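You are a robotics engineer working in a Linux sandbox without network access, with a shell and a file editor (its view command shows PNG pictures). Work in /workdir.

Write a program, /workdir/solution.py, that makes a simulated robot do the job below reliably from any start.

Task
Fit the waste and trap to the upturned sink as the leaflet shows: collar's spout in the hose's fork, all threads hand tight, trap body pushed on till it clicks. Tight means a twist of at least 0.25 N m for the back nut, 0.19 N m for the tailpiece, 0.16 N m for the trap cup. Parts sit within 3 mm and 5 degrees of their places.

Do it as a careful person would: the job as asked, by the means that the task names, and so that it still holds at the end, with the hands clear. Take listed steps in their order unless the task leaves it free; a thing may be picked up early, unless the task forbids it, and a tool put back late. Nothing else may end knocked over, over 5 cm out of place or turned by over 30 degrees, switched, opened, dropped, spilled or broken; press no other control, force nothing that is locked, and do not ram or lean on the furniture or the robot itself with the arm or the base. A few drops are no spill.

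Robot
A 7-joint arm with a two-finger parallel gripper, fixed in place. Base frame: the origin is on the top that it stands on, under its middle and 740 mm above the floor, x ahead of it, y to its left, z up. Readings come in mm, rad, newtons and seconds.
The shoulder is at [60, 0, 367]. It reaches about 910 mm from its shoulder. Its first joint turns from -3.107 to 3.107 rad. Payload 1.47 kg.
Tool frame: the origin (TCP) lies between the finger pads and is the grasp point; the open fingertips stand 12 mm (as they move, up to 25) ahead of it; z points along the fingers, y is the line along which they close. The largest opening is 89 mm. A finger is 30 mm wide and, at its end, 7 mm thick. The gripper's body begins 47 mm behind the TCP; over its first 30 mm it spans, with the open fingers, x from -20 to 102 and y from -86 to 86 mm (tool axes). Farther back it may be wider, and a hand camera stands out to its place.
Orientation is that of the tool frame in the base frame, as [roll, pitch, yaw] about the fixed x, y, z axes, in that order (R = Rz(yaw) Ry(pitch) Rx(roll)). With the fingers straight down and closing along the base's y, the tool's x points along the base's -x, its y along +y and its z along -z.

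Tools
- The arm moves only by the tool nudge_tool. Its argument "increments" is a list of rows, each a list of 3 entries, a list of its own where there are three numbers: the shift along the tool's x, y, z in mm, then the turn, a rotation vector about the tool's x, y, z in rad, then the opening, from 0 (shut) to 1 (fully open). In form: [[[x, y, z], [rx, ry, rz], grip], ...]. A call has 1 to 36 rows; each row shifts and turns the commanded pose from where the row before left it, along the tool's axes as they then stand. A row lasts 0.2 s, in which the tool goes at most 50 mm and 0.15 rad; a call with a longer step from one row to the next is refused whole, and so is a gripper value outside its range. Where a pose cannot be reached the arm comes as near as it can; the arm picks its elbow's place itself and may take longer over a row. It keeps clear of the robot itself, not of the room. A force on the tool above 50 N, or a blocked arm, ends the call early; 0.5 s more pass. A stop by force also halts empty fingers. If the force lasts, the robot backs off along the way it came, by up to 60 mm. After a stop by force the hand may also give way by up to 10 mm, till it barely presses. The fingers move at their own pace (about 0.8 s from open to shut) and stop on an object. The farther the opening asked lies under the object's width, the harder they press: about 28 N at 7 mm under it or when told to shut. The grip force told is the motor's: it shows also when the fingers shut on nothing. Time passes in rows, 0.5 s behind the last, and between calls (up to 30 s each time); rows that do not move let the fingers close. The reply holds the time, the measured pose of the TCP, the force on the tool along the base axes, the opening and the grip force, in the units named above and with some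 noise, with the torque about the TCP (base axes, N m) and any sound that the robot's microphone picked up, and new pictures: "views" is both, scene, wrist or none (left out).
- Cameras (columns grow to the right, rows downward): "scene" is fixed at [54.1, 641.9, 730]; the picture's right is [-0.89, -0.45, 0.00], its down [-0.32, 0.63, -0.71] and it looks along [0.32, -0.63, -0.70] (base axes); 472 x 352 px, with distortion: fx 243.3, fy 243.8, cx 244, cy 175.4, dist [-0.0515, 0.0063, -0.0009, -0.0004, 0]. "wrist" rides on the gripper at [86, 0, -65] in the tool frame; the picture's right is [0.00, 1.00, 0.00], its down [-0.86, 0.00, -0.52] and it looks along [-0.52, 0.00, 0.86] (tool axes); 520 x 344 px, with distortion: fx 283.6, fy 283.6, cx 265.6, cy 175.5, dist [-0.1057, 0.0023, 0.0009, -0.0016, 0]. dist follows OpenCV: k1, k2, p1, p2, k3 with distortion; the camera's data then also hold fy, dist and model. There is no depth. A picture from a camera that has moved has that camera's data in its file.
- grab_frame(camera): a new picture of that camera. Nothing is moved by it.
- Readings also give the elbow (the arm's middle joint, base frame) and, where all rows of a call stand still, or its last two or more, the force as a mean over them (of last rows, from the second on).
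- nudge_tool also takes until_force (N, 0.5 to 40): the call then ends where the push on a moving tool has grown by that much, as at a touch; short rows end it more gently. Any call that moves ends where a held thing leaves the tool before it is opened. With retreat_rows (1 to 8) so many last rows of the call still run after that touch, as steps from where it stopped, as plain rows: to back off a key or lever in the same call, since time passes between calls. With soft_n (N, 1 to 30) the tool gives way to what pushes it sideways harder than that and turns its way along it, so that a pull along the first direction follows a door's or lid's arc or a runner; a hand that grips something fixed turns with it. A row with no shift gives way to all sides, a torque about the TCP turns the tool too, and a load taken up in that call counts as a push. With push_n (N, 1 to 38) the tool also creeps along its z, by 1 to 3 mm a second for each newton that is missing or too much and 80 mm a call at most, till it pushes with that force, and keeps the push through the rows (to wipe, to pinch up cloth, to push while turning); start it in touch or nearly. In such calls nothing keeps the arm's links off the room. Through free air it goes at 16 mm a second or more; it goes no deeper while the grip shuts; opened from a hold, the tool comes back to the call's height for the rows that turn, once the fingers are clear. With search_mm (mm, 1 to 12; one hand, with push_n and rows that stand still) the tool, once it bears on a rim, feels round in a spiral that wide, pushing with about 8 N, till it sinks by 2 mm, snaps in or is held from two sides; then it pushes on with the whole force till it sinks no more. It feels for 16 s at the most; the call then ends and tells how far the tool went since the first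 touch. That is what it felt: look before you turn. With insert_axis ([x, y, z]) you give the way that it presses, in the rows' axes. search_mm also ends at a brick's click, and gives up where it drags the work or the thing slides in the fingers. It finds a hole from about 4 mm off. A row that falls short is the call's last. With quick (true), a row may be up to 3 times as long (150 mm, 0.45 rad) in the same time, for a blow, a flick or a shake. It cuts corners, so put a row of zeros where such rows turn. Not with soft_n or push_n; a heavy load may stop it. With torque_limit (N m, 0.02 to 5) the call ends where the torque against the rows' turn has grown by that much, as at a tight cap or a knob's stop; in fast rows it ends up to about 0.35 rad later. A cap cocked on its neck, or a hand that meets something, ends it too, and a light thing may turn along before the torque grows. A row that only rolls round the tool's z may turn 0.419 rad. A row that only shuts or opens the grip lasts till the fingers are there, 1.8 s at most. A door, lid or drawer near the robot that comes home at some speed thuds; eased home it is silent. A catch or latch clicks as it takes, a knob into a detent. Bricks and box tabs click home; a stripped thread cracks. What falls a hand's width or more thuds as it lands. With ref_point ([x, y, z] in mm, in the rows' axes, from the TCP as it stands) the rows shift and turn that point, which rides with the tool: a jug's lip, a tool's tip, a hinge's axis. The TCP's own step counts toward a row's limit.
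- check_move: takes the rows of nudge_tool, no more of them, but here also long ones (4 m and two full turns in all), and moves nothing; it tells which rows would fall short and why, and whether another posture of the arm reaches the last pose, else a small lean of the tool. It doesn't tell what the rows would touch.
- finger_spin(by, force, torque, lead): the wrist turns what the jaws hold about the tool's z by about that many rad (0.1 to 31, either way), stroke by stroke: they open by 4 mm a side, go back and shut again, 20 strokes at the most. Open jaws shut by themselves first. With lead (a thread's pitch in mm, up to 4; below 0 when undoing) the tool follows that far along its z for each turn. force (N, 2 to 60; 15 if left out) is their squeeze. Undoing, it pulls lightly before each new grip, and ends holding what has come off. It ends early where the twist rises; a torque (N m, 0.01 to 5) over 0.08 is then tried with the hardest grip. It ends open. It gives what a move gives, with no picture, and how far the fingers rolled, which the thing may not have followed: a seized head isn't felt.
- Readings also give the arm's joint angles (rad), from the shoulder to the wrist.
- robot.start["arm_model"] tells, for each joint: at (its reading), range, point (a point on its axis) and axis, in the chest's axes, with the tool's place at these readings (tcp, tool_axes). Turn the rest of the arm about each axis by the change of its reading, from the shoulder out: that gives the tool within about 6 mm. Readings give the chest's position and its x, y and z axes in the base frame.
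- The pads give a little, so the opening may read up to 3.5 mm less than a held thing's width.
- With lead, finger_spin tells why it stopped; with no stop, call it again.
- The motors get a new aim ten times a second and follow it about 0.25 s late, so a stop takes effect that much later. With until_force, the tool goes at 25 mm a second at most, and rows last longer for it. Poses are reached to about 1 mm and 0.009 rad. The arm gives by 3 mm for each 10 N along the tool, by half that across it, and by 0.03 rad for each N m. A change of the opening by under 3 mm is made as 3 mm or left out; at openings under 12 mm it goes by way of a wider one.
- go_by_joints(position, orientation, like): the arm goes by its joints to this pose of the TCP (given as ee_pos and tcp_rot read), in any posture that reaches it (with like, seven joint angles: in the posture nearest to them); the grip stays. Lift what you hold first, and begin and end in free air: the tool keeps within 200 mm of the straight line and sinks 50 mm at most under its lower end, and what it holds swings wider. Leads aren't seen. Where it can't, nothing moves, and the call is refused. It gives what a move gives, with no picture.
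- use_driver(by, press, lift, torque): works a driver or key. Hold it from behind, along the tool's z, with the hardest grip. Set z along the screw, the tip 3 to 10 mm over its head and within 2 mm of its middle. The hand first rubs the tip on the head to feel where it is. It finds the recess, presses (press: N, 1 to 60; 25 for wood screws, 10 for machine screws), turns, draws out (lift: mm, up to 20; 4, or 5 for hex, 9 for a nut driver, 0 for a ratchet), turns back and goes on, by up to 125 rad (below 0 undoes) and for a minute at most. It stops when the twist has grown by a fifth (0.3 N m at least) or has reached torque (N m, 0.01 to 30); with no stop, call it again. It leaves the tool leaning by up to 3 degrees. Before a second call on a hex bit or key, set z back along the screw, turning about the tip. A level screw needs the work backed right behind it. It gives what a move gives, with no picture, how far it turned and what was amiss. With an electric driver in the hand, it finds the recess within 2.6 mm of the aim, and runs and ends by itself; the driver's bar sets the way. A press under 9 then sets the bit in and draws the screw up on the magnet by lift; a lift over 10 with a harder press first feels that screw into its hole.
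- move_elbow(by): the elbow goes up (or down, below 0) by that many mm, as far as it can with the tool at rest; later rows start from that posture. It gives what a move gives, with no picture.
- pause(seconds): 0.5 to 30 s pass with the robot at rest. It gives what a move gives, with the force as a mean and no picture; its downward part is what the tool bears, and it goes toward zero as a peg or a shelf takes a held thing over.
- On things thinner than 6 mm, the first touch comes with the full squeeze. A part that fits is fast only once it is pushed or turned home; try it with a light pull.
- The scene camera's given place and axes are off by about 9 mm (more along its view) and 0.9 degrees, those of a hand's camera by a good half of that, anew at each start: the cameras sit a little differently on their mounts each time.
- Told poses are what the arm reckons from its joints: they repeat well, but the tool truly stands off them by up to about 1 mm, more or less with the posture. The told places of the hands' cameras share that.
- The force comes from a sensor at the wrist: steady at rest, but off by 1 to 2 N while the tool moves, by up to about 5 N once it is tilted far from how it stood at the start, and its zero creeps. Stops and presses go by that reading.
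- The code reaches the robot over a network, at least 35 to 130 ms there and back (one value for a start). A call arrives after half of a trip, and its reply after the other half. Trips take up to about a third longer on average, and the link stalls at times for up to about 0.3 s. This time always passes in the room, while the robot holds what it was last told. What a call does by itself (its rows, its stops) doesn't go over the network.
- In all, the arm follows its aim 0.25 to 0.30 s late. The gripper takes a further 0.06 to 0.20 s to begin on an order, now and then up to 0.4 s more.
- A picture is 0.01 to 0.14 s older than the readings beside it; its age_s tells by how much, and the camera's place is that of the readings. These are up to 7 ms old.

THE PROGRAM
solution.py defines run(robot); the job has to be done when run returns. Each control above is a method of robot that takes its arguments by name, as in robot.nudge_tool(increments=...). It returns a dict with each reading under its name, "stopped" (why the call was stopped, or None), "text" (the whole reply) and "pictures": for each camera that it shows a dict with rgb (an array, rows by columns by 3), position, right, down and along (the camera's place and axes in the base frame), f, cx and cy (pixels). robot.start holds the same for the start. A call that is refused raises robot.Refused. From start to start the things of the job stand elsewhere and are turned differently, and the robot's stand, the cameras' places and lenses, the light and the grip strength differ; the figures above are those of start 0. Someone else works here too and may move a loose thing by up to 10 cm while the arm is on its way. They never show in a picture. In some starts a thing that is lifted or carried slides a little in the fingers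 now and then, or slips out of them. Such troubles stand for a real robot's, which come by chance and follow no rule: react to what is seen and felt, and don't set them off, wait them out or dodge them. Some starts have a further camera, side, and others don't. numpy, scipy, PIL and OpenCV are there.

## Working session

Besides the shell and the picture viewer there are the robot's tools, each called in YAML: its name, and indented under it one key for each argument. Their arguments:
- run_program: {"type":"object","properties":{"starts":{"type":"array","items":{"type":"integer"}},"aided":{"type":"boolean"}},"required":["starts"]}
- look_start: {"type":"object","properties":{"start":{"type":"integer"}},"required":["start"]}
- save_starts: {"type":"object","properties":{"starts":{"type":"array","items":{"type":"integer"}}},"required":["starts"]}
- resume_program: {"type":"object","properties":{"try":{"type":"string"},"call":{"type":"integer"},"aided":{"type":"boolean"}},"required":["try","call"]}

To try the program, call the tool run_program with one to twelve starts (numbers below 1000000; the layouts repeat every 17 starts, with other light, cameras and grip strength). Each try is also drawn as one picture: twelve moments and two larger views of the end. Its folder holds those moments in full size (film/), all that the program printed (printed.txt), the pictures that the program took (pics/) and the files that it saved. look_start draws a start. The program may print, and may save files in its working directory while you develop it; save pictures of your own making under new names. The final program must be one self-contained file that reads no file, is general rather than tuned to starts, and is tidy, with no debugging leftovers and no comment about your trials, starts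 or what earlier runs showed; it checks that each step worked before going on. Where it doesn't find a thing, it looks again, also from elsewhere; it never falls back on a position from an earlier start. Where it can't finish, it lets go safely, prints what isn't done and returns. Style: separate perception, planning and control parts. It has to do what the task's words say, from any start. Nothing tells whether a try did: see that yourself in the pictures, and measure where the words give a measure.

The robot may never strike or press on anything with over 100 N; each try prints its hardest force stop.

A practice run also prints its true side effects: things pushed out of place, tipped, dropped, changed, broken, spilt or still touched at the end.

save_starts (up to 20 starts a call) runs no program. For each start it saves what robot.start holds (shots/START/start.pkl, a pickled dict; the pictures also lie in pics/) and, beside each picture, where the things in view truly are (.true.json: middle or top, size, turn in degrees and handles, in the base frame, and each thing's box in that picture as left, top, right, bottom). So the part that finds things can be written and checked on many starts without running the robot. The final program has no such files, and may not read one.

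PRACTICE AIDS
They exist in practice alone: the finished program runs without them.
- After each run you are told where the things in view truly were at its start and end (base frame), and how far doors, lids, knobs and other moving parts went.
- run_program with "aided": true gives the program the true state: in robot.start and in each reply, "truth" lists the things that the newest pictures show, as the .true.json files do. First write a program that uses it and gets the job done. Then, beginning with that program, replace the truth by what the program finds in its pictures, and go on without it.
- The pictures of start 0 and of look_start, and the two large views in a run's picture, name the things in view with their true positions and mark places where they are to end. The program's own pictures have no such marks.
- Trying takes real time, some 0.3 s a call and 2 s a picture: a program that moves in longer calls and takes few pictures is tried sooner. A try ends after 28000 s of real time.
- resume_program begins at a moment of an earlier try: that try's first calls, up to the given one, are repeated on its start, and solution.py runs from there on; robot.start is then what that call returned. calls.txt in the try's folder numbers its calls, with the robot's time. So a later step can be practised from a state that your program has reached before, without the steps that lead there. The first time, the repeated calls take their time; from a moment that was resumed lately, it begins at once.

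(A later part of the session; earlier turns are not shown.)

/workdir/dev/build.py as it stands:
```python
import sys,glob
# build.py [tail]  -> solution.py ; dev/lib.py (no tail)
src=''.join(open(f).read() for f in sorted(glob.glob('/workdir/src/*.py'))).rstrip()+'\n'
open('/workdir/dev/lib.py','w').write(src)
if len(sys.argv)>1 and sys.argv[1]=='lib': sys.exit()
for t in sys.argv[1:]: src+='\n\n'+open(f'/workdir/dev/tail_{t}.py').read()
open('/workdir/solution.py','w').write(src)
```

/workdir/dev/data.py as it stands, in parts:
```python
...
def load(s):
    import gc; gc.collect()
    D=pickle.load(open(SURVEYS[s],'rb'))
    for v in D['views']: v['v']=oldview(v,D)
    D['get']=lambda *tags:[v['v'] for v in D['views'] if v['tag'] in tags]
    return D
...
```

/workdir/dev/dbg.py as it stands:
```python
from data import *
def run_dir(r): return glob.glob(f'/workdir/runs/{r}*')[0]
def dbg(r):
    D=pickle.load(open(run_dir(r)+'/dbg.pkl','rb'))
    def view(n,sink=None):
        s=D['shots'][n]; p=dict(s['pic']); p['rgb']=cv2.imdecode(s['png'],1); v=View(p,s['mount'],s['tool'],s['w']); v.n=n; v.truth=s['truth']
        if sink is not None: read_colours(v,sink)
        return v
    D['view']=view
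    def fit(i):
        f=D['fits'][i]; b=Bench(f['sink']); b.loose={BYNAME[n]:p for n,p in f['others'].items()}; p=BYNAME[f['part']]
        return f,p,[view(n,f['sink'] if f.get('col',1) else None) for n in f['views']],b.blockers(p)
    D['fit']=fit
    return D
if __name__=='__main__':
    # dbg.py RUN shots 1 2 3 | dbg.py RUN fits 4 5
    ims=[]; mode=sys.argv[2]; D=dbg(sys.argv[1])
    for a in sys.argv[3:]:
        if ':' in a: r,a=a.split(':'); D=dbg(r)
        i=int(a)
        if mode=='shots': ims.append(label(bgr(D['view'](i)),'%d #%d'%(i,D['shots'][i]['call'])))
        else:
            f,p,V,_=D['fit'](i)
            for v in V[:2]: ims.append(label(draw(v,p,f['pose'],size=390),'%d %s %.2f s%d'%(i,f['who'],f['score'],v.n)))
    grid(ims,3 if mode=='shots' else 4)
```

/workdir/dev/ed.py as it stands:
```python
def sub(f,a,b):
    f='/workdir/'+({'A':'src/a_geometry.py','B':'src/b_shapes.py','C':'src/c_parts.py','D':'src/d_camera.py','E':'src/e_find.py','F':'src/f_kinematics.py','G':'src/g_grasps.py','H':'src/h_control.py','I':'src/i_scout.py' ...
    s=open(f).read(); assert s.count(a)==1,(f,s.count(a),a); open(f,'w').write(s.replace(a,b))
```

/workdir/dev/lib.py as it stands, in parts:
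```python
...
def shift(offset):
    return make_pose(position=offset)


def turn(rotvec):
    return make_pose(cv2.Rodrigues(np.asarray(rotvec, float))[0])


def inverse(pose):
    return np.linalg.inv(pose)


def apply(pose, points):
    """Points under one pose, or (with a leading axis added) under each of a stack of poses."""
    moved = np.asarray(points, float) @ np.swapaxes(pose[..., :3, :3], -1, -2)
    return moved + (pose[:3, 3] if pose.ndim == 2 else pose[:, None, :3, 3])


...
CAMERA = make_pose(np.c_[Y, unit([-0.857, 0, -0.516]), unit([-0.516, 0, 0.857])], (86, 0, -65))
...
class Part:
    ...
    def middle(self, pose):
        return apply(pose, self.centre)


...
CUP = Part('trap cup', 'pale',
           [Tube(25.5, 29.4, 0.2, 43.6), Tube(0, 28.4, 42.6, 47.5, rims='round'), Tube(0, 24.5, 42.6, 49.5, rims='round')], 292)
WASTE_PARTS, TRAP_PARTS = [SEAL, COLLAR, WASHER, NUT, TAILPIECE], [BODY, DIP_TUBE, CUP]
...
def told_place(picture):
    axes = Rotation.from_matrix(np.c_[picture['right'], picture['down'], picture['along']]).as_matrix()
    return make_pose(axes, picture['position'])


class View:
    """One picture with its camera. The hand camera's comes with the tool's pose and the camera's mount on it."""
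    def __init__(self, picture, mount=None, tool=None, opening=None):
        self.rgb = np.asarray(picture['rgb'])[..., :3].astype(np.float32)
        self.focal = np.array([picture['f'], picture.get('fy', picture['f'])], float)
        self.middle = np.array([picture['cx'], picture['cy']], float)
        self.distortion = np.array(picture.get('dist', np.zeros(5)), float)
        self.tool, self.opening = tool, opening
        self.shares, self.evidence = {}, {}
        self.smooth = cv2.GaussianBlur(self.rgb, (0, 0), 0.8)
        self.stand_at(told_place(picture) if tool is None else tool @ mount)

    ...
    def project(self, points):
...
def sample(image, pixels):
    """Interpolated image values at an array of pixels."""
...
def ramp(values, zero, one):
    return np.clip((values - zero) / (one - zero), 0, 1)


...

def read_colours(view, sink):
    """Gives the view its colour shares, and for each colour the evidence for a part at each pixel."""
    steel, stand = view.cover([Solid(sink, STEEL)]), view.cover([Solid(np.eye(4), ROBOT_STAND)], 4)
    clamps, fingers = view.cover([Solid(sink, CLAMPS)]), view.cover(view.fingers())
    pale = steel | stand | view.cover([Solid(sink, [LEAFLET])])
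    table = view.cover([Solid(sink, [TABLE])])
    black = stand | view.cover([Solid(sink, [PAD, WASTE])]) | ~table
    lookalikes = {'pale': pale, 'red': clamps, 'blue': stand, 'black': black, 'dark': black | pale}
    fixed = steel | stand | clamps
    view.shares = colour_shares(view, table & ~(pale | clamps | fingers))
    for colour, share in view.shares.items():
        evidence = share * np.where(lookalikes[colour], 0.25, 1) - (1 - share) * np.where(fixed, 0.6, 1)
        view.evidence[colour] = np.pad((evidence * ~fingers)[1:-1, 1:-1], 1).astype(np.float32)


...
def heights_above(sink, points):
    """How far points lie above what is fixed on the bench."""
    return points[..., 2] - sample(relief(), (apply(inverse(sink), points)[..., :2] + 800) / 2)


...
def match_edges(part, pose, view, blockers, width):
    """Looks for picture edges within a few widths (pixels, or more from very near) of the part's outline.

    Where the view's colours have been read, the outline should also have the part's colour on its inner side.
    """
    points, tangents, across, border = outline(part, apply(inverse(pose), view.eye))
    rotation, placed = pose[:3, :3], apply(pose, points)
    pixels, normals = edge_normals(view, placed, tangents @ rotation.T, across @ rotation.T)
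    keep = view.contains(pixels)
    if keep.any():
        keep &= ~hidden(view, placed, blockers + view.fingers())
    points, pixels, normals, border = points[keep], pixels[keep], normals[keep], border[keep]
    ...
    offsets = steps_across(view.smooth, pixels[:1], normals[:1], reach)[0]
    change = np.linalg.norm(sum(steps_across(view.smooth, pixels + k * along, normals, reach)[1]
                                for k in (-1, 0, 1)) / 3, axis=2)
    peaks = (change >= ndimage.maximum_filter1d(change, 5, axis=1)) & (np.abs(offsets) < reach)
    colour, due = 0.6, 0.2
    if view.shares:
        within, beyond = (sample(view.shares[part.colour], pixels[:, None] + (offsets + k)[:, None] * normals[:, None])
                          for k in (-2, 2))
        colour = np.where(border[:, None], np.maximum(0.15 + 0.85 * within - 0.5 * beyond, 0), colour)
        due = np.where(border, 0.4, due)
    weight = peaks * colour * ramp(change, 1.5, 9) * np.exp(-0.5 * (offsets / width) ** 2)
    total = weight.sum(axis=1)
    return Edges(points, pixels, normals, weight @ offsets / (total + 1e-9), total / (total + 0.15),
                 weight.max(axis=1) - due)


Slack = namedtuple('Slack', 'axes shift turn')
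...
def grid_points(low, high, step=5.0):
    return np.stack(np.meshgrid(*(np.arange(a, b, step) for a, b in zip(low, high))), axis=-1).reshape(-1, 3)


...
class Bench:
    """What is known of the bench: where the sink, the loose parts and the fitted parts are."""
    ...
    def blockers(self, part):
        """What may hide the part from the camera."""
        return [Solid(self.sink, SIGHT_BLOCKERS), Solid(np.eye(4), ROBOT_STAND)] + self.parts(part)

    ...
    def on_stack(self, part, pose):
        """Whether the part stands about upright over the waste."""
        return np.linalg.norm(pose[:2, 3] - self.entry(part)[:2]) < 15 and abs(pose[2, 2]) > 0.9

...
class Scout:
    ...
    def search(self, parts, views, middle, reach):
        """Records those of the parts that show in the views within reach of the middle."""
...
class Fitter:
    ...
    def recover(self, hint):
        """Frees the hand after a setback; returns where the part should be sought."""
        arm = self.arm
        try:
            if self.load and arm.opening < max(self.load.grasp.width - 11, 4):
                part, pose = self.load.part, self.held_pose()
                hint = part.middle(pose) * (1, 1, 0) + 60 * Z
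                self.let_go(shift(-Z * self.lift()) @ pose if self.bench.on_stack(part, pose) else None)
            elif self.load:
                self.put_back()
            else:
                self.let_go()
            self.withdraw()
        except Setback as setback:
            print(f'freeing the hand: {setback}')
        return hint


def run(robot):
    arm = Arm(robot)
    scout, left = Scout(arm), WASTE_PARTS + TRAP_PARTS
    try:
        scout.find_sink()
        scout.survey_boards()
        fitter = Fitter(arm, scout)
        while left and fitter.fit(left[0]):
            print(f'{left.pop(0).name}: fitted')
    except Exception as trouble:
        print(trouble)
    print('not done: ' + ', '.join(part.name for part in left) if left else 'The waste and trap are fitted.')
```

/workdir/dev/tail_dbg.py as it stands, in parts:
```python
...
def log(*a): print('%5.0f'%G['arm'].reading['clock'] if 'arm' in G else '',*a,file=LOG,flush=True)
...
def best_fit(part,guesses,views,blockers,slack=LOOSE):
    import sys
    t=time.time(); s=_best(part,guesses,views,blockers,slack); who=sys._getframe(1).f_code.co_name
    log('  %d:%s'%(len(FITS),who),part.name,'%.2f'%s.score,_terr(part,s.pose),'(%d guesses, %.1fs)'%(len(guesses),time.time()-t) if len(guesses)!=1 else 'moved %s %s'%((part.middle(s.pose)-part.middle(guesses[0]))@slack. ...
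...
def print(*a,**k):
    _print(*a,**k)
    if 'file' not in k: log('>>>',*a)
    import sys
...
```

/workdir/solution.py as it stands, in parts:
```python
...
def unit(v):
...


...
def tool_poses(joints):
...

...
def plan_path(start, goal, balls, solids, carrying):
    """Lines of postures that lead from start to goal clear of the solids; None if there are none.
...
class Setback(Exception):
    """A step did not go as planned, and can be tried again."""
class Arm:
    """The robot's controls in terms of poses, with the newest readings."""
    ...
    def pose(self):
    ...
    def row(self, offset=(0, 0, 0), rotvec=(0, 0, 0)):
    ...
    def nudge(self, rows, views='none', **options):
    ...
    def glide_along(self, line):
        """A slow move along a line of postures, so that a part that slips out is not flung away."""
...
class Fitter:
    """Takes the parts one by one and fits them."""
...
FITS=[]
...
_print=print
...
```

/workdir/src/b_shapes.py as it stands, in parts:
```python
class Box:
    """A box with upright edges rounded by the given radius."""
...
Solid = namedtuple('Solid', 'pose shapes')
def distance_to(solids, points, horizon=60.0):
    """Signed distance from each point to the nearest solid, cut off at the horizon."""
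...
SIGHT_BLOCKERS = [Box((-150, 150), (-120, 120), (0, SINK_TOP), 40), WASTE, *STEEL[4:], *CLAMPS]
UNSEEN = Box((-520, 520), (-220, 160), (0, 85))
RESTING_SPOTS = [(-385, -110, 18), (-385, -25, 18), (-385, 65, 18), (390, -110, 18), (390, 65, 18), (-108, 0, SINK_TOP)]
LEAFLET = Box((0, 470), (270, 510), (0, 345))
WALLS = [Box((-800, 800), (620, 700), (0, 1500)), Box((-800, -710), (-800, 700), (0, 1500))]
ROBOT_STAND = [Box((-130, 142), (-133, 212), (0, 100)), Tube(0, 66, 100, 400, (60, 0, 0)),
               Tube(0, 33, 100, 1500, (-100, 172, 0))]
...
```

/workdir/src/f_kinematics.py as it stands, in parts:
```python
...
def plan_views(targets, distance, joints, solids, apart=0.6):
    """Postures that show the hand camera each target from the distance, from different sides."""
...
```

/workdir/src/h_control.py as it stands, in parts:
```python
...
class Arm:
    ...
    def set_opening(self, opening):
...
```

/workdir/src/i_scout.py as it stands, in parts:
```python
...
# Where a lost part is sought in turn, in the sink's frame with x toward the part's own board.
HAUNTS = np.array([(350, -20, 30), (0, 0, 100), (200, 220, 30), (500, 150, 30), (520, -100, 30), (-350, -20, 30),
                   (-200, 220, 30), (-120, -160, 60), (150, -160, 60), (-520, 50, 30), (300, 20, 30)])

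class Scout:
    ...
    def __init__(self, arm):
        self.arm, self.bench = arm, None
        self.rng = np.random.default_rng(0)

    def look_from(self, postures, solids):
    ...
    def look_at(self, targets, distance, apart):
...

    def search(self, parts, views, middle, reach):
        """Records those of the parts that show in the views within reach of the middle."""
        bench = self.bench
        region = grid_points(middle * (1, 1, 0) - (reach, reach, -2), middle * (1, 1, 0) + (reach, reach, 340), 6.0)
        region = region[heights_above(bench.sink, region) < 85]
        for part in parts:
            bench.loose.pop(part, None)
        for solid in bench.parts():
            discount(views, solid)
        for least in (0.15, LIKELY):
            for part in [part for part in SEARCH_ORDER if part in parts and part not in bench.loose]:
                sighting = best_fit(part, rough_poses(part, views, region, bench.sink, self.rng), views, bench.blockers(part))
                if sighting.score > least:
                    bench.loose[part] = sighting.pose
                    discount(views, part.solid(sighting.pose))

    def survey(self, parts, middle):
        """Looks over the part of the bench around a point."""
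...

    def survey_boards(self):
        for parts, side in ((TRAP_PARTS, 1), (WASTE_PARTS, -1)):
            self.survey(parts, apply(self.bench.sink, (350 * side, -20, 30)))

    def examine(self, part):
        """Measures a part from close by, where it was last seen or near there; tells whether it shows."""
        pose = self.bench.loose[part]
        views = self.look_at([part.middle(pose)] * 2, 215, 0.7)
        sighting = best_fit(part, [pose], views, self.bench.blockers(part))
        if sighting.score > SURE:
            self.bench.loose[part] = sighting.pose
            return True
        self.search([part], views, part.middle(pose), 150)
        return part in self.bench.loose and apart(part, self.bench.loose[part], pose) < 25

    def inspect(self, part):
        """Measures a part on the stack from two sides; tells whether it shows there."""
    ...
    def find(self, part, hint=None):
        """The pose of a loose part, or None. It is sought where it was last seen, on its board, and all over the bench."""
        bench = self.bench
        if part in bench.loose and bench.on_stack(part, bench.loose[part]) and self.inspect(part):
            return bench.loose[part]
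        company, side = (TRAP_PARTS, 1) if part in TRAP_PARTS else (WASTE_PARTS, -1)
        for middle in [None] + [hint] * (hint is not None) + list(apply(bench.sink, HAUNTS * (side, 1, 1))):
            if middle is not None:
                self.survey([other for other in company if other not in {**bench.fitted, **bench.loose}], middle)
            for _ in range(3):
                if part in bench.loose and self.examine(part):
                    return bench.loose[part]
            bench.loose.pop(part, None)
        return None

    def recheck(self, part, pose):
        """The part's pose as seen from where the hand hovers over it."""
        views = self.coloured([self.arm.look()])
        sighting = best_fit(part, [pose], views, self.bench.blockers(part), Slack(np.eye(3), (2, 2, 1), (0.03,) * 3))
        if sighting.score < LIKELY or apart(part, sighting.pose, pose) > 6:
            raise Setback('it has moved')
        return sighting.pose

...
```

```bash
cd /workdir && ls runs/035_start2/pics/*.png | tail -14 | xargs -n1 basename | tr '\n' ' '; echo; ls runs/035_start15/pics/*.png | tail -28 | xargs -n1 basename | tr '\n' ' '; sed -n 438,447p runs/035_start2/calls.txt | tr '\n' ';'; sed -n 460,468p runs/035_start15/calls.txt | tr '\n' ';'
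```

```text
441_wrist.png 450_wrist.png 452_wrist.png 456_wrist.png 459_wrist.png 463_wrist.png 471_wrist.png 482_wrist.png 490_wrist.png 493_wrist.png 497_wrist.png 499_wrist.png 502_wrist.png 505_wrist.png 
478_wrist.png 482_wrist.png 484_wrist.png 487_wrist.png 494_wrist.png 505_wrist.png 513_wrist.png 515_wrist.png 521_wrist.png 523_wrist.png 526_wrist.png 529_wrist.png 531_wrist.png 533_wrist.png 535_wrist.png 538_wrist.png 542_wrist.png 546_wrist.png 548_wrist.png 553_wrist.png 557_wrist.png 559_wrist.png 562_wrist.png 564_wrist.png 568_wrist.png 570_wrist.png 572_wrist.png 574_wrist.png 438 904.1 s nudge_tool;439 907.8 s nudge_tool;440 909.0 s nudge_tool;441 911.2 s nudge_tool;442 912.2 s nudge_tool;443 914.6 s go_by_joints;444 915.4 s nudge_tool;445 916.4 s go_by_joints;446 918.4 s go_by_joints;447 919.2 s nudge_tool;460 955.4 s nudge_tool;461 956.4 s nudge_tool;462 958.7 s nudge_tool;463 959.7 s nudge_tool;464 961.4 s go_by_joints;465 962.2 s nudge_tool;466 965.5 s go_by_joints;467 966.4 s nudge_tool;468 971.3 s go_by_joints;
```

```bash
cd /workdir && ls runs/035_start2/pics/*.png | xargs -n1 basename | tail -19 | head -6| tr '\n' ' '; ls runs/035_start15/pics/*.png | xargs -n1 basename | tail -34 | head -7 | tr '\n' ' '; python3 - <<'EOF'
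import glob,cv2,numpy as np
a=sorted(glob.glob('runs/035_start2/pics/*_wrist.png')); b=sorted(glob.glob('runs/035_start15/pics/*_wrist.png'))
# count back from the end: start2 has 3 surveys x4 + 2 examine
ims=[cv2.imread(f) for f in a[-14:-11]+b[-34:-31]]
print(a[-14:-11],b[-34:-31])
cv2.imwrite('v/a.png',np.vstack([np.hstack(ims[:3]),np.hstack(ims[3:])]))
EOF
```

```text
418_wrist.png 422_wrist.png 424_wrist.png 427_wrist.png 434_wrist.png 441_wrist.png 445_wrist.png 447_wrist.png 451_wrist.png 458_wrist.png 466_wrist.png 476_wrist.png 478_wrist.png ['runs/035_start2/pics/441_wrist.png', 'runs/035_start2/pics/450_wrist.png', 'runs/035_start2/pics/452_wrist.png'] ['runs/035_start15/pics/445_wrist.png', 'runs/035_start15/pics/447_wrist.png', 'runs/035_start15/pics/451_wrist.png']
```

View /workdir/v/a.png

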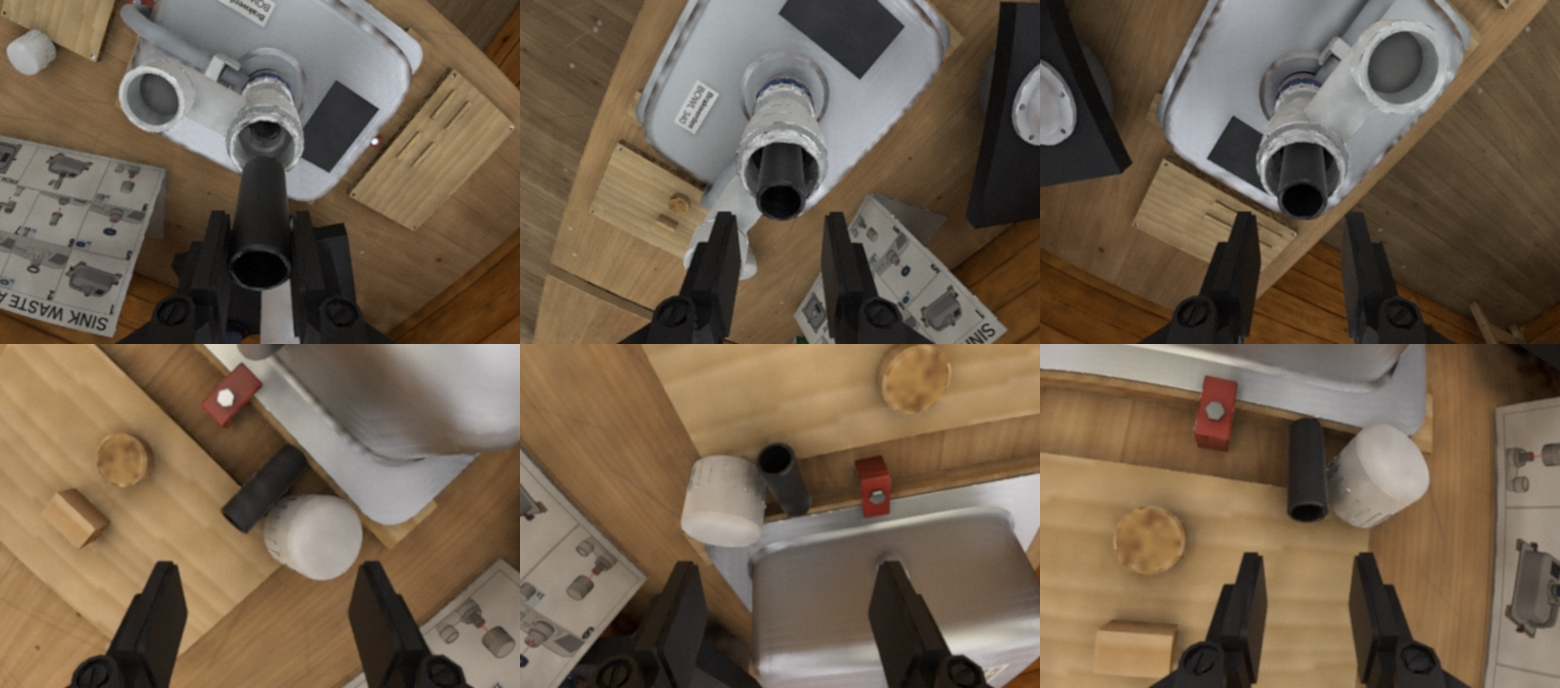

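```bash
cd /workdir && python3 - <<'EOF'
import glob,cv2,numpy as np
ims=[cv2.imread(f'runs/035_start{s}/pics/{n}_wrist.png') for s,n in ((2,482),(2,490),(2,493),(15,505),(15,513),(15,515))]
cv2.imwrite('v/a.png',np.vstack([np.hstack(ims[:3]),np.hstack(ims[3:])]))
EOF
cat runs/035_start2/pics/490_wrist.json | head -c 600
```

```text
{"position": [409.4, -192.0, 357.2], "right": [0.0251, -0.9553, -0.2946], "down": [-0.9232, -0.1352, 0.3599], "along": [-0.3835, 0.263, -0.8853], "f": 283.6, "cx": 265.6, "cy": 175.5, "fy": 283.6, "dist": [-0.1057, 0.0023, 0.0009, -0.0016, 0], "model": "radial", "age_s": 0.034}
```

View /workdir/v/a.png

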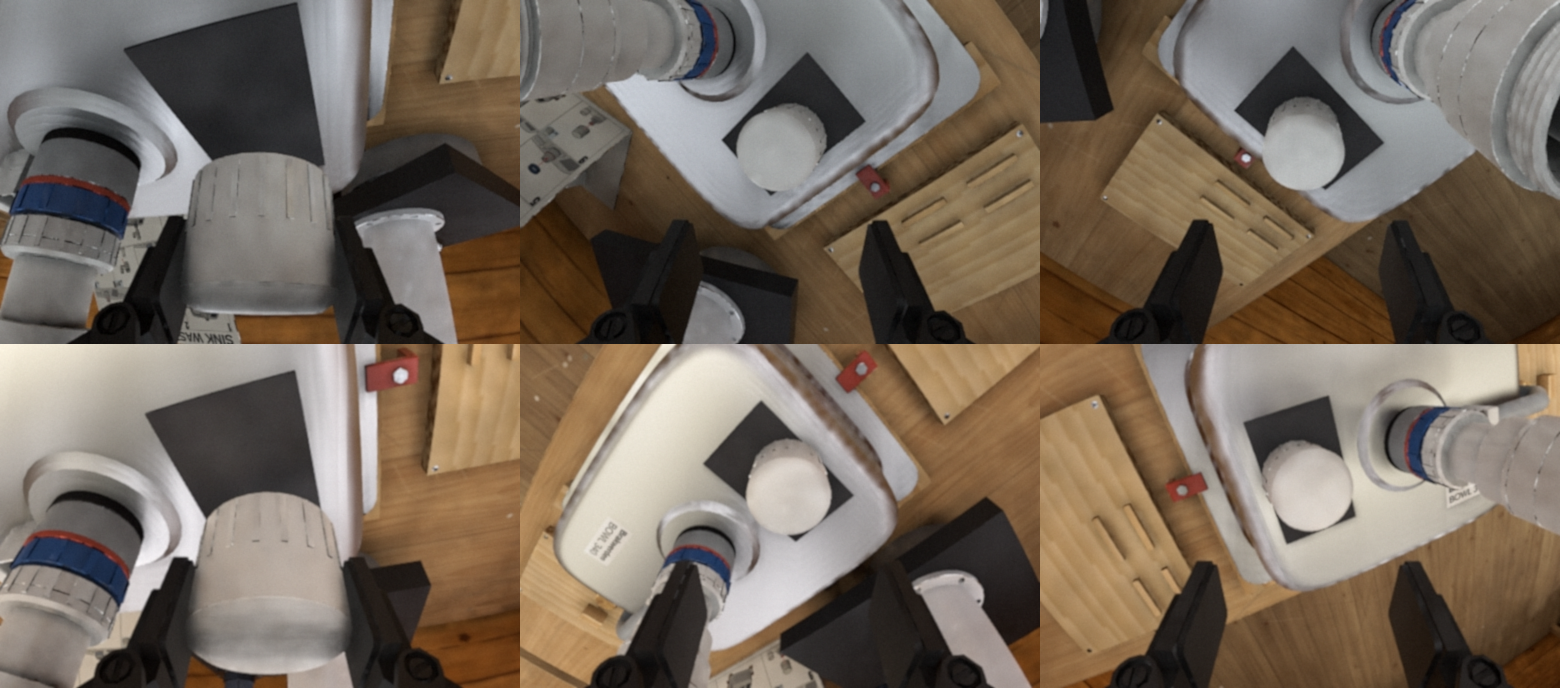

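```bash
cd /workdir/dev && python3 - <<'EOF'
from ed import sub
sub('D',"self.shares, self.evidence = {}, {}","self.shares, self.lookalikes, self.evidence = {}, {}, {}")
sub('E','''    """Gives the view its colour shares, and for each colour the evidence for a part at each pixel."""''','''    """Gives the view, for each colour: its shares, where fixed things look like it, and the evidence for a part."""''')
sub('E',"    lookalikes = {'pale'","    view.lookalikes = {'pale'")
sub('E',"np.where(lookalikes[colour], 0.25, 1)","np.where(view.lookalikes[colour], 0.25, 1)")
sub('E',"""        colour = np.where(border[:, None], np.maximum(0.15 + 0.85 * within - 0.5 * beyond, 0), colour)
        due = np.where(border, 0.4, due)
""","""        behind = np.rint(pixels + 3 * normals).astype(int)
        distinct = border & ~view.lookalikes[part.colour][behind[:, 1], behind[:, 0]]
        colour = np.where(border[:, None], 0.3 + 0.3 * within, colour)
        colour = np.where(distinct[:, None], np.maximum(0.15 + 0.85 * within - 0.5 * beyond, 0), colour)
        due = np.where(distinct, 0.4, due)
""")
sub('E',"Where the view's colours have been read, the outline should also have the part's colour on its inner side.",
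"Where the view's colours have been read, the outline should also have the part's colour on its inner side,\n    and another colour on its outer side unless a look-alike stands behind it.")
EOF
python3 build.py lib; cat > crash.py <<'EOF'
from dbg import *
import json,re,ast
def calof(run):
    l=[l for l in open(run_dir(run)+'/log.txt') if ' cal [' in l][-1]
    m=re.search(r'cal (\[.*?\]) (\S+) \[(.*?)\] (\[.*?\])',l)
    sink=shift(ast.literal_eval(m[1])+[0])@turn(Z*np.radians(float(m[2])))
    return sink,shift([float(x) for x in m[3].split()])@turn(np.radians(ast.literal_eval(m[4])))
def pview(run,n,w=68.8):
    sink,d=calof(run); f=run_dir(run)+f'/pics/{n:03d}_wrist'; p=json.load(open(f+'.json')); p['rgb']=cv2.imread(f+'.png')[...,::-1]
    v=View(p,CAMERA@d,told_place(p)@inverse(CAMERA),w); v.n=n; read_colours(v,sink); return v
if __name__=='__main__':
    for run,ns,c in (('035_start2',(490,493),(347,-131,158)),('035_start15',(513,515),(339,2,158))):
        V=[pview(run,n) for n in ns]; b=Bench(calof(run)[0]); s=best_fit(CUP,[shift(np.array(c)-CUP.centre+1)],V,b.blockers(CUP))
        print(s.score,CUP.middle(s.pose)-c,[sample(v.shares['pale'],v.project(apply(s.pose,CUP.inside))).mean() for v in V])
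EOF
python3 crash.py; cat > reg.py <<'EOF'
# re-run recorded single-guess fits with the present code
from dbg import *
import collections
R=collections.defaultdict(list)
for r in sys.argv[2:]:
    D=dbg(r)
    for i,f in enumerate(D['fits']):
        if f['who'] not in sys.argv[1].split(',') or f['guess'] is None or not f['views']: continue
        f,p,V,bl=D['fit'](i); s=best_fit(p,[f['pose'] if f['who']=='search' else f['guess']],V,bl,Slack(*f['slack']))
        T=[t for v in V for t in v.truth or [] if t['name']==p.name]
        e=np.linalg.norm(p.middle(s.pose)-T[-1]['centre']) if T else 99; e0=np.linalg.norm(p.middle(f['pose'])-T[-1]['centre']) if T else 99
        R[f['who'],p.name,e<5].append((s.score,f['score'],e,e0,f'{r}:{i}'))
for k in sorted(R):
    a=np.array([x[:4] for x in R[k]]); w=min(R[k]) if k[2] else max(R[k])
    print('%-8s %-16s %-5s n%3d  score %s %.2f (was %.2f) med %.2f (%.2f)  err med %.2f (%.2f) max %.1f (%.1f) %s'%(*k,len(a),'min' if k[2] else 'MAX',w[0],a[:,1].min() if k[2] else a[:,1].max(),*np.median(a,0),a[:,2].max(),a[:,3].max(),w[4]))
EOF
export OMP_NUM_THREADS=1; python3 reg.py examine,search 031_start10 035_start0 035_start3 035_start5 035_start6 030_start4 030_start13 >/tmp/a & python3 reg.py recheck 031_start10 035_start0 035_start3 035_start5 035_start6 030_start4 030_start13 > /tmp/b; wait; cat /tmp/a /tmp/b
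```

```text
0.23063897205761058 [ 0.11 -1.25 -0.52] [np.float32(1.0), np.float32(1.0)]
0.22430919932643445 [ 0.56 -0.2  -1.28] [np.float32(1.0), np.float32(1.0)]
examine  back nut         True  n  7  score min 0.24 (was 0.24) med 0.26 (0.26)  err med 0.52 (0.52) max 1.2 (1.2) 035_start5:28
examine  dip tube         True  n  7  score min 0.18 (was 0.18) med 0.19 (0.19)  err med 0.75 (0.75) max 0.9 (0.8) 035_start5:57
examine  fibre washer     False n  1  score MAX -0.24 (was -0.24) med -0.24 (-0.24)  err med 97.84 (97.84) max 97.8 (97.8) 035_start5:21
examine  fibre washer     True  n  8  score min 0.35 (was 0.35) med 0.38 (0.38)  err med 0.66 (0.66) max 1.3 (1.3) 030_start4:20
examine  overflow collar  True  n  7  score min 0.24 (was 0.24) med 0.28 (0.28)  err med 0.87 (0.87) max 1.6 (1.6) 035_start3:14
examine  tailpiece        False n  1  score MAX -0.22 (was -0.22) med -0.22 (-0.22)  err med 86.24 (86.24) max 86.2 (86.2) 035_start5:35
examine  tailpiece        True  n 11  score min 0.13 (was 0.13) med 0.25 (0.24)  err med 0.77 (0.77) max 1.9 (1.9) 030_start13:29
examine  trap body        True  n  9  score min 0.25 (was 0.19) med 0.31 (0.31)  err med 0.80 (0.82) max 1.4 (1.4) 031_start10:40
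examine  trap cup         False n  1  score MAX -0.30 (was -0.30) med -0.30 (-0.30)  err med 92.66 (92.66) max 92.7 (92.7) 035_start6:58
examine  trap cup         True  n  9  score min 0.28 (was 0.10) med 0.40 (0.40)  err med 1.27 (1.27) max 2.3 (2.3) 031_start10:66
examine  waste seal       True  n  7  score min 0.29 (was 0.29) med 0.36 (0.36)  err med 0.98 (0.96) max 1.4 (1.4) 030_start4:8
search   back nut         True  n  7  score min 0.32 (was 0.31) med 0.34 (0.34)  err med 1.00 (1.01) max 2.8 (2.8) 035_start0:5
search   dip tube         True  n  8  score min 0.10 (was 0.11) med 0.20 (0.21)  err med 1.19 (1.19) max 2.6 (2.6) 035_start6:2
search   fibre washer     True  n  8  score min 0.33 (was 0.33) med 0.39 (0.39)  err med 1.00 (1.04) max 2.9 (3.0) 035_start3:6
search   overflow collar  True  n  7  score min 0.23 (was 0.24) med 0.29 (0.29)  err med 1.01 (1.04) max 2.7 (2.7) 035_start5:4
search   tailpiece        True  n  8  score min 0.20 (was 0.20) med 0.26 (0.25)  err med 0.91 (0.91) max 2.8 (2.8) 035_start5:36
search   trap body        True  n  7  score min 0.23 (was 0.20) med 0.29 (0.28)  err med 1.54 (1.53) max 1.8 (1.8) 035_start3:0
search   trap cup         True  n  8  score min 0.23 (was 0.23) med 0.36 (0.36)  err med 1.63 (1.65) max 2.2 (2.2) 030_start4:1
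search   waste seal       True  n  7  score min 0.18 (was 0.18) med 0.27 (0.27)  err med 0.97 (0.97) max 3.3 (3.3) 035_start5:7
recheck  back nut         True  n  7  score min 0.21 (was 0.21) med 0.23 (0.23)  err med 0.87 (0.87) max 1.3 (1.3) 035_start6:25
recheck  dip tube         True  n  7  score min 0.13 (was 0.10) med 0.18 (0.18)  err med 0.91 (0.91) max 1.1 (1.1) 035_start3:49
recheck  fibre washer     True  n  8  score min 0.31 (was 0.31) med 0.33 (0.33)  err med 0.68 (0.68) max 0.9 (0.9) 030_start4:21
recheck  overflow collar  True  n  7  score min 0.13 (was 0.13) med 0.17 (0.17)  err med 0.84 (0.84) max 1.3 (1.3) 030_start4:16
recheck  tailpiece        True  n 11  score min 0.14 (was 0.10) med 0.22 (0.17)  err med 0.87 (0.86) max 1.6 (1.6) 035_start3:31
recheck  trap body        True  n 17  score min 0.14 (was 0.12) med 0.24 (0.18)  err med 1.15 (1.14) max 1.8 (1.8) 035_start3:39
recheck  trap cup         True  n  9  score min 0.17 (was 0.13) med 0.27 (0.27)  err med 1.07 (1.10) max 1.7 (1.7) 030_start4:52
recheck  waste seal       True  n  7  score min 0.23 (was 0.23) med 0.31 (0.31)  err med 0.96 (0.96) max 1.1 (1.1) 030_start4:9
```

```bash
cd /workdir/dev && python3 - <<'EOF'
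from ed import sub
sub('E','''def read_colours(view, sink):
    """Gives the view, for each colour: its shares, where fixed things look like it, and the evidence for a part."""
''','''def changes(view, before):
    """How much each pixel has changed since an earlier view from the same place."""
    near = np.ones((5, 5), np.uint8)
    beyond = np.maximum(view.smooth - cv2.dilate(before.smooth, near), cv2.erode(before.smooth, near) - view.smooth)
    return cv2.morphologyEx(ramp(beyond.max(axis=2), 2, 9), cv2.MORPH_CLOSE, near)


def read_colours(view, sink, before=None):
    """Gives the view, for each colour: its shares, where fixed things look like it, and the evidence for a part.

    Given an earlier view from the same place, the evidence is what has changed, be it in front of a look-alike.
    """
''')
sub('E',"""    for colour, share in view.shares.items():
        evidence = share * np.where(view.lookalikes[colour], 0.25, 1) - (1 - share) * np.where(fixed, 0.6, 1)
""","""    changed = 1 if before is None else changes(view, before)
    for colour, share in view.shares.items():
        telling = np.where(view.lookalikes[colour], 0.25, 1) if before is None else 1
        evidence = share * changed * telling - (1 - share * changed) * np.where(fixed, 0.6, 1)
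""")
sub('I','''    def search(self, parts, views, middle, reach):
        """Records those of the parts that show in the views within reach of the middle."""
        bench = self.bench
        region = grid_points(middle * (1, 1, 0) - (reach, reach, -2), middle * (1, 1, 0) + (reach, reach, 340), 6.0)
        region = region[heights_above(bench.sink, region) < 85]
''','''    def search(self, parts, views, middle, reach, height=120):
        """Records those of the parts that show in the views within reach of the middle, below that height."""
        bench = self.bench
        region = grid_points(middle * (1, 1, 0) - (reach, reach, -2), middle * (1, 1, 0) + (reach, reach, height), 6.0)
        region = region[np.abs(heights_above(bench.sink, region) - 40) < 45]
        region = region[distance_to([Solid(bench.sink, [LEAFLET]), Solid(np.eye(4), ROBOT_STAND)], region) > 10]
''')
sub('I','''    def survey_boards(self):
''','''    def survey_sink(self, parts):
        """Looks for parts on and around the steel, by what has changed since the pictures of the bare sink."""
        views = self.look_from([joints for joints, _ in self.bare_sink], self.bench.solids())
        for view, (_, before) in zip(views, self.bare_sink):
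            read_colours(view, self.bench.sink, before)
        self.search(parts, views, self.bench.sink[:3, 3], 270, 350)

    def survey_bench(self):
        """Takes pictures of the bare sink, and finds the parts around both boards."""
        solids = self.bench.solids() + [Solid(self.bench.sink, [UNSEEN, FULL_STACK])]
        postures = plan_views(apply(self.bench.sink, [(0, 0, 100)] * 3), 400, self.arm.joints, solids)
        self.bare_sink = list(zip(postures, self.look_from(postures, solids)))
''')
sub('I',"self.arm, self.bench = arm, None","self.arm, self.bench, self.bare_sink = arm, None, []")
sub('B',"UNSEEN = Box((-520, 520), (-220, 160), (0, 85))\n","UNSEEN = Box((-520, 520), (-220, 160), (0, 85))\nFULL_STACK = Box((-32, 102), (-32, 32), (0, 345))\n")
sub('J',"scout.survey_boards()","scout.survey_bench()")
s=open('/workdir/src/i_scout.py').read()
a=s.index("        company, side = (TRAP_PARTS, 1) if"); b=s.index("    def recheck")
s=s[:a]+'''        if self.confirm(part):
            return bench.loose[part]
        company, side = (TRAP_PARTS, 1) if part in TRAP_PARTS else (WASTE_PARTS, -1)
        haunts = [hint] * (hint is not None) + list(apply(bench.sink, HAUNTS * (side, 1, 1)))
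        for middle in haunts:
            missing = [other for other in company if other not in {**bench.fitted, **bench.loose}]
            if heights_above(bench.sink, middle * (1, 1, 0)) < -100:
                self.survey_sink(missing)
            else:
                self.survey(missing, middle)
            if self.confirm(part):
                return bench.loose[part]
        return None

    def confirm(self, part):
        """Whether a close look bears out the part's recorded pose, or one nearby. If not, the record is dropped."""
        bench = self.bench
        for _ in range(3):
            if part not in bench.loose:
                break
            if self.inspect(part) if bench.on_stack(part, bench.loose[part]) else self.examine(part):
                return True
        bench.loose.pop(part, None)
        return False

'''+s[b:]
s=s.replace("""        if part in bench.loose and bench.on_stack(part, bench.loose[part]) and self.inspect(part):
            return bench.loose[part]
""","")
open('/workdir/src/i_scout.py','w').write(s)
sub('I',"""        views = self.look_at([part.middle(pose)] * 2, 215, 0.7)
""","""        views = self.look_at([part.middle(pose)] * 2, 215, 0.7)
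        if not views:
            return False
""")
sub('I',"""HAUNTS = np.array([(350, -20, 30), (0, 0, 100), (200, 220, 30), (500, 150, 30), (520, -100, 30), (-350, -20, 30),
                   (-200, 220, 30), (-120, -160, 60), (150, -160, 60), (-520, 50, 30), (300, 20, 30)])""",
"""HAUNTS = np.array([(0, 0, 100), (350, -20, 30), (200, 220, 30), (500, 150, 30), (520, -100, 30), (-350, -20, 30),
                   (-200, 220, 30), (-120, -180, 60), (150, -180, 60), (-520, 50, 30), (0, 0, 100), (300, 20, 30)])""")
sub('J',"""        try:
            if self.load and arm.opening <""","""        try:
            arm.set_opening(arm.asked_opening)
            if self.load and arm.opening <""")
EOF
sed -n '/def examine/,/def recheck/p' ../src/i_scout.py; sed -n 1,74p ../src/b_shapes.py
```

```text
    def examine(self, part):
        """Measures a part from close by, where it was last seen or near there; tells whether it shows."""
        pose = self.bench.loose[part]
        views = self.look_at([part.middle(pose)] * 2, 215, 0.7)
        if not views:
            return False
        sighting = best_fit(part, [pose], views, self.bench.blockers(part))
        if sighting.score > SURE:
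            self.bench.loose[part] = sighting.pose
            return True
        self.search([part], views, part.middle(pose), 150)
        return part in self.bench.loose and apart(part, self.bench.loose[part], pose) < 25

    def inspect(self, part):
        """Measures a part on the stack from two sides; tells whether it shows there."""
        bench, pose = self.bench, self.bench.loose[part]
        top = max(bench.entry(part)[2], part.seat + bench.lift(part, pose) + part.height)
        rolls = np.array([1.57, -1.57]) * (1 if self.arm.joints[6] > 0 else -1)
        views = self.look_from(plan_orbit(bench, (*bench.entry(part)[:2], top + 50), rolls), bench.solids())
        sighting = best_fit(part, [pose], views, bench.blockers(part), Slack(np.eye(3), (2, 2, 3), (0.03, 0.03, 0.1)))
        if sighting.score < SURE:
            lifts = np.arange(0, bench.entry(part)[2] - part.seat + 12, 6) - bench.lift(part, pose)
            sighting = best_fit(part, [shift(Z * lift) @ pose for lift in lifts], views, bench.blockers(part))
        if sighting.score > SURE:
            bench.loose[part] = sighting.pose
        return sighting.score > SURE

    def find(self, part, hint=None):
        """The pose of a loose part, or None. It is sought where it was last seen, on its board, and all over the bench."""
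        bench = self.bench
        if self.confirm(part):
            return bench.loose[part]
        company, side = (TRAP_PARTS, 1) if part in TRAP_PARTS else (WASTE_PARTS, -1)
        haunts = [hint] * (hint is not None) + list(apply(bench.sink, HAUNTS * (side, 1, 1)))
        for middle in haunts:
            missing = [other for other in company if other not in {**bench.fitted, **bench.loose}]
            if heights_above(bench.sink, middle * (1, 1, 0)) < -100:
                self.survey_sink(missing)
            else:
                self.survey(missing, middle)
            if self.confirm(part):
                return bench.loose[part]
        return None

    def confirm(self, part):
        """Whether a close look bears out the part's recorded pose, or one nearby. If not, the record is dropped."""
        bench = self.bench
        for _ in range(3):
            if part not in bench.loose:
                break
            if self.inspect(part) if bench.on_stack(part, bench.loose[part]) else self.examine(part):
                return True
        bench.loose.pop(part, None)
        return False

    def recheck(self, part, pose):
class Box:
    """A box with upright edges rounded by the given radius."""

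    def __init__(self, xs, ys, zs, rounding=0.0):
        low, high = np.array([xs, ys, zs], float).T
        self.centre, self.half, self.rounding = (low + high) / 2, (high - low) / 2, rounding
        self.radius = np.linalg.norm(self.half)

    def distance(self, points):
        d = np.abs(points - self.centre) - self.half
        flat = corner_distance(d[..., 0] + self.rounding, d[..., 1] + self.rounding)
        return corner_distance(flat - self.rounding, d[..., 2])

    def hull(self):
        ring = circle(16) @ turn(Z * np.pi / 16)[:3, :3]
        ring = np.sign(ring) * (self.half - self.rounding) + self.rounding * ring
        return self.centre + np.vstack([ring - Z * self.half, ring + Z * self.half])


class Tube:
    """A hollow (or, with inner = 0, solid) cylinder from low to high along its axis.

    Its rims are 'sharp', 'round' (they show only against the background), or None (they lie within the part).
    """

    def __init__(self, inner, outer, low, high, origin=(0, 0, 0), axis=Z, rims='sharp'):
        self.inner, self.outer, self.low, self.high, self.rims = inner, outer, low, high, rims
        self.origin, self.axis = np.array(origin, float), unit(axis)
        self.frame = shift(origin) @ swing(Z, self.axis)
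        self.centre = self.origin + self.axis * (low + high) / 2
        self.radius = np.hypot(outer, (high - low) / 2)

    def distance(self, points):
        offset = points - self.origin
        height = offset @ self.axis
        radius = np.sqrt(np.maximum(np.sum(offset * offset, axis=-1) - height ** 2, 0))
        wall = np.maximum(radius - self.outer, self.inner - radius if self.inner else -np.inf)
        return corner_distance(wall, np.maximum(self.low - height, height - self.high))

    def rim(self, radius, height, count=16):
        return apply(self.frame, circle(count) * radius + Z * height)

    def hull(self):
        return np.vstack([self.rim(self.outer, self.low), self.rim(self.outer, self.high)])

    def crossed(self, eye, directions, lengths, margin):
        """Which rays from the eye run through the wall, taken thinner by the margin, within their lengths."""
        start = eye - self.origin
        rise, height = directions @ self.axis, start @ self.axis
        rise = np.where(np.abs(rise) < 1e-9, 1e-9, rise)
        margin_at_ends = margin if self.rims else 0
        first, second = (self.low + margin_at_ends - height) / rise, (self.high - margin_at_ends - height) / rise
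        across = 1 - rise ** 2 + 1e-12
        nearest = (rise * height - directions @ start) / across
        miss2 = start @ start - height ** 2 - nearest ** 2 * across
        half_out = np.sqrt(np.maximum((self.outer - margin) ** 2 - miss2, 0) / across)
        half_in = np.sqrt(np.maximum((self.inner + margin) ** 2 - miss2, 0) / across) * (self.inner > 0)
        enter = np.maximum(np.minimum(first, second), nearest - half_out)
        leave = np.minimum(np.minimum(np.maximum(first, second), nearest + half_out), lengths)
        return (leave > enter) & ((enter < nearest - half_in) | (leave > nearest + half_in))


def corner_distance(a, b):
    """Signed distance to a right-angled corner from the signed distances to its two faces."""
    return np.hypot(np.maximum(a, 0), np.maximum(b, 0)) + np.minimum(np.maximum(a, b), 0)


Solid = namedtuple('Solid', 'pose shapes')


def distance_to(solids, points, horizon=60.0):
    """Signed distance from each point to the nearest solid, cut off at the horizon."""
    flat = points.reshape(-1, 3)
    nearest = np.full(len(flat), horizon)
```

```bash
cd /workdir/dev && python3 - <<'EOF'
from ed import sub
sub('I',"if self.inspect(part) if bench.on_stack(part, bench.loose[part]) else self.examine(part):","if bench.on_stack(part, bench.loose[part]) and self.inspect(part) or self.examine(part):")
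sub('T',"    FITS.append(dict(who=who,","    FITS.append(dict(by=sys._getframe(2).f_code.co_name,who=who,")
sub('T',"log('  %d:%s'%(len(FITS),who),","log('  %d:%s'%(len(FITS),sys._getframe(2).f_code.co_name if who=='search' else who)+'+'*(who=='search'),")
sub('T',"""    except Exception: _print(traceback.format_exc()[-900:])""","""    except BaseException: _print(traceback.format_exc()[-500:])""")
sub('T',"    if L.get('truth'): G['truth']=L['truth']","    if L.get('truth'): G['truth']=list({t['name']:t for t in (G.get('truth') or [])+L['truth']}.values())")
EOF
cat > tail_drop.py <<'EOF'
# test of the recovery: lets go of each part once, somewhere on its way
_travel=Arm.travel; DROPPED=set(); DRNG=np.random.default_rng()
_fi=Fitter.__init__
def fi(self,*a): G['fitter']=self; _fi(self,*a)
Fitter.__init__=fi
def travel(self,joints,solids):
    import sys
    load=G.get('fitter') and G['fitter'].load
    if load and load.part not in DROPPED and sys._getframe(1).f_code.co_name=='put':
        DROPPED.add(load.part); lines=plan_path(self.joints,joints,self.cargo,solids,True)
        P=np.vstack(lines); T=tool_poses(P)[:,:3,3]; d=np.r_[0,np.cumsum(np.linalg.norm(np.diff(T,axis=0),axis=1))]; k=max(3,np.searchsorted(d,d[-1]*DRNG.uniform(.3,.93)))
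        for i,line in enumerate(lines):
            if k>20*i+2: self.glide_along(line[:k-20*i])
        way=unit(T[min(k+2,len(T)-1)]-T[k-2])@self.pose[:3,:3]*15; held=self.asked_opening; a=self.row(way); self.asked_opening=load.grasp.width+10
        self.nudge([a]+[self.row(way*.7)]*2); log('DROP',load.part.name,apply(inverse(G['scout'].bench.sink),self.pose[:3,3])); self.set_opening(held)
        raise Setback('let go for a test')
    _travel(self,joints,solids)
Arm.travel=travel
EOF
python3 build.py dbg drop && cd .. && python3 -c "
import ast;ast.parse(open('solution.py').read())"
```

```text
(no output)
```

run_program:
  starts: [19,32]
  aided: true

```text
start 19: the program ran to its end; ended at 362 s after 206 calls; force stops 0; side effects: none; picture: runs/036_start19/film.png
truly, at the start (base frame, mm): waste seal middle [230.0, -286.0, 30.0], turned 45.0 degrees; overflow collar middle [192.0, -379.0, 29.0], turned -73.0 degrees; fibre washer middle [294.0, -350.0, 28.0], turned 45.0 degrees; dip tube middle [514.0, 193.0, 36.0], turned 168.0 degrees; back nut middle [162.0, -198.0, 25.0], turned 117.0 degrees; tailpiece middle [125.0, -294.0, 51.0], turned 47.0 degrees; trap body middle [719.0, -4.0, 35.0], turned -34.0 degrees; trap cup middle [572.0, 302.0, 34.0], turned 72.0 degrees
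truly, at the end (base frame, mm): waste seal middle [332.0, -146.0, 136.0], turned 49.0 degrees; overflow collar middle [192.0, -379.0, 29.0], turned -73.0 degrees; fibre washer middle [294.0, -350.0, 28.0], turned 45.0 degrees; dip tube middle [514.0, 193.0, 36.0], turned 168.0 degrees; back nut middle [162.0, -198.0, 25.0], turned 117.0 degrees; tailpiece middle [125.0, -294.0, 51.0], turned 47.0 degrees; trap body middle [719.0, -4.0, 35.0], turned -34.0 degrees; trap cup middle [572.0, 302.0, 34.0], turned 72.0 degrees
waste seal: let go for a test
waste seal: there is no free way for the arm
waste seal: there is no free way for the arm
waste seal: there is no free way for the arm
waste seal: there is no free way for the arm
waste seal: there is no free way for the arm
waste seal: there is no free way for the arm
waste seal: there is no free way for the arm
waste seal: there is no free way for the arm
waste seal: there is no free way for the arm
waste seal: there is no free way for the arm
waste seal: there is no free way for the arm
waste seal: there is no free way for the arm
waste seal: there is no free way for the arm
not done: waste seal, overflow collar, fibre washer, back nut, tailpiece, trap body, dip tube, trap cup
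calls 206 pics 54 clock 362 real 228

start 32: the program ran to its end; ended at 600 s after 341 calls; force stops 0; side effects: none; picture: runs/036_start32/film.png
truly, at the start (base frame, mm): waste seal middle [365.0, -190.0, 30.0], turned 90.0 degrees; overflow collar middle [388.0, -314.0, 29.0], turned -112.0 degrees; fibre washer middle [443.0, -203.0, 25.0], turned 87.0 degrees; dip tube middle [276.0, 351.0, 26.0], turned -8.0 degrees; back nut middle [227.0, -147.0, 19.0], turned -117.0 degrees; tailpiece middle [281.0, -282.0, 51.0], turned -116.0 degrees; trap body middle [407.0, 491.0, 43.0], turned -54.0 degrees; trap cup middle [227.0, 350.0, 34.0], turned 109.0 degrees
truly, at the end (base frame, mm): overflow collar middle [341.0, 123.0, 157.0], turned 90.0 degrees; fibre washer middle [429.0, -125.0, 12.0], turned 106.0 degrees; dip tube middle [276.0, 351.0, 26.0], turned -8.0 degrees; back nut middle [227.0, -147.0, 19.0], turned -117.0 degrees; tailpiece middle [281.0, -282.0, 51.0], turned -116.0 degrees; trap body middle [407.0, 491.0, 43.0], turned -54.0 degrees; trap cup middle [227.0, 350.0, 34.0], turned 109.0 degrees
waste seal: let go for a test
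waste seal: fitted
overflow collar: let go for a test
overflow collar: fitted
fibre washer: let go for a test
fibre washer: the hand cannot get at it
fibre washer: the hand cannot get at it
fibre washer: the hand cannot get at it
fibre washer: the hand cannot get at it
fibre washer: the hand cannot get at it
fibre washer: the hand cannot get at it
fibre washer: the hand cannot get at it
fibre washer: the hand cannot get at it
fibre washer: the hand cannot get at it
fibre washer: the hand cannot get at it
fibre washer: the hand cannot get at it
fibre washer: the hand cannot get at it
fibre washer: the hand cannot get at it
not done: fibre washer, back nut, tailpiece, trap body, dip tube, trap cup
calls 341 pics 85 clock 600 real 336
```

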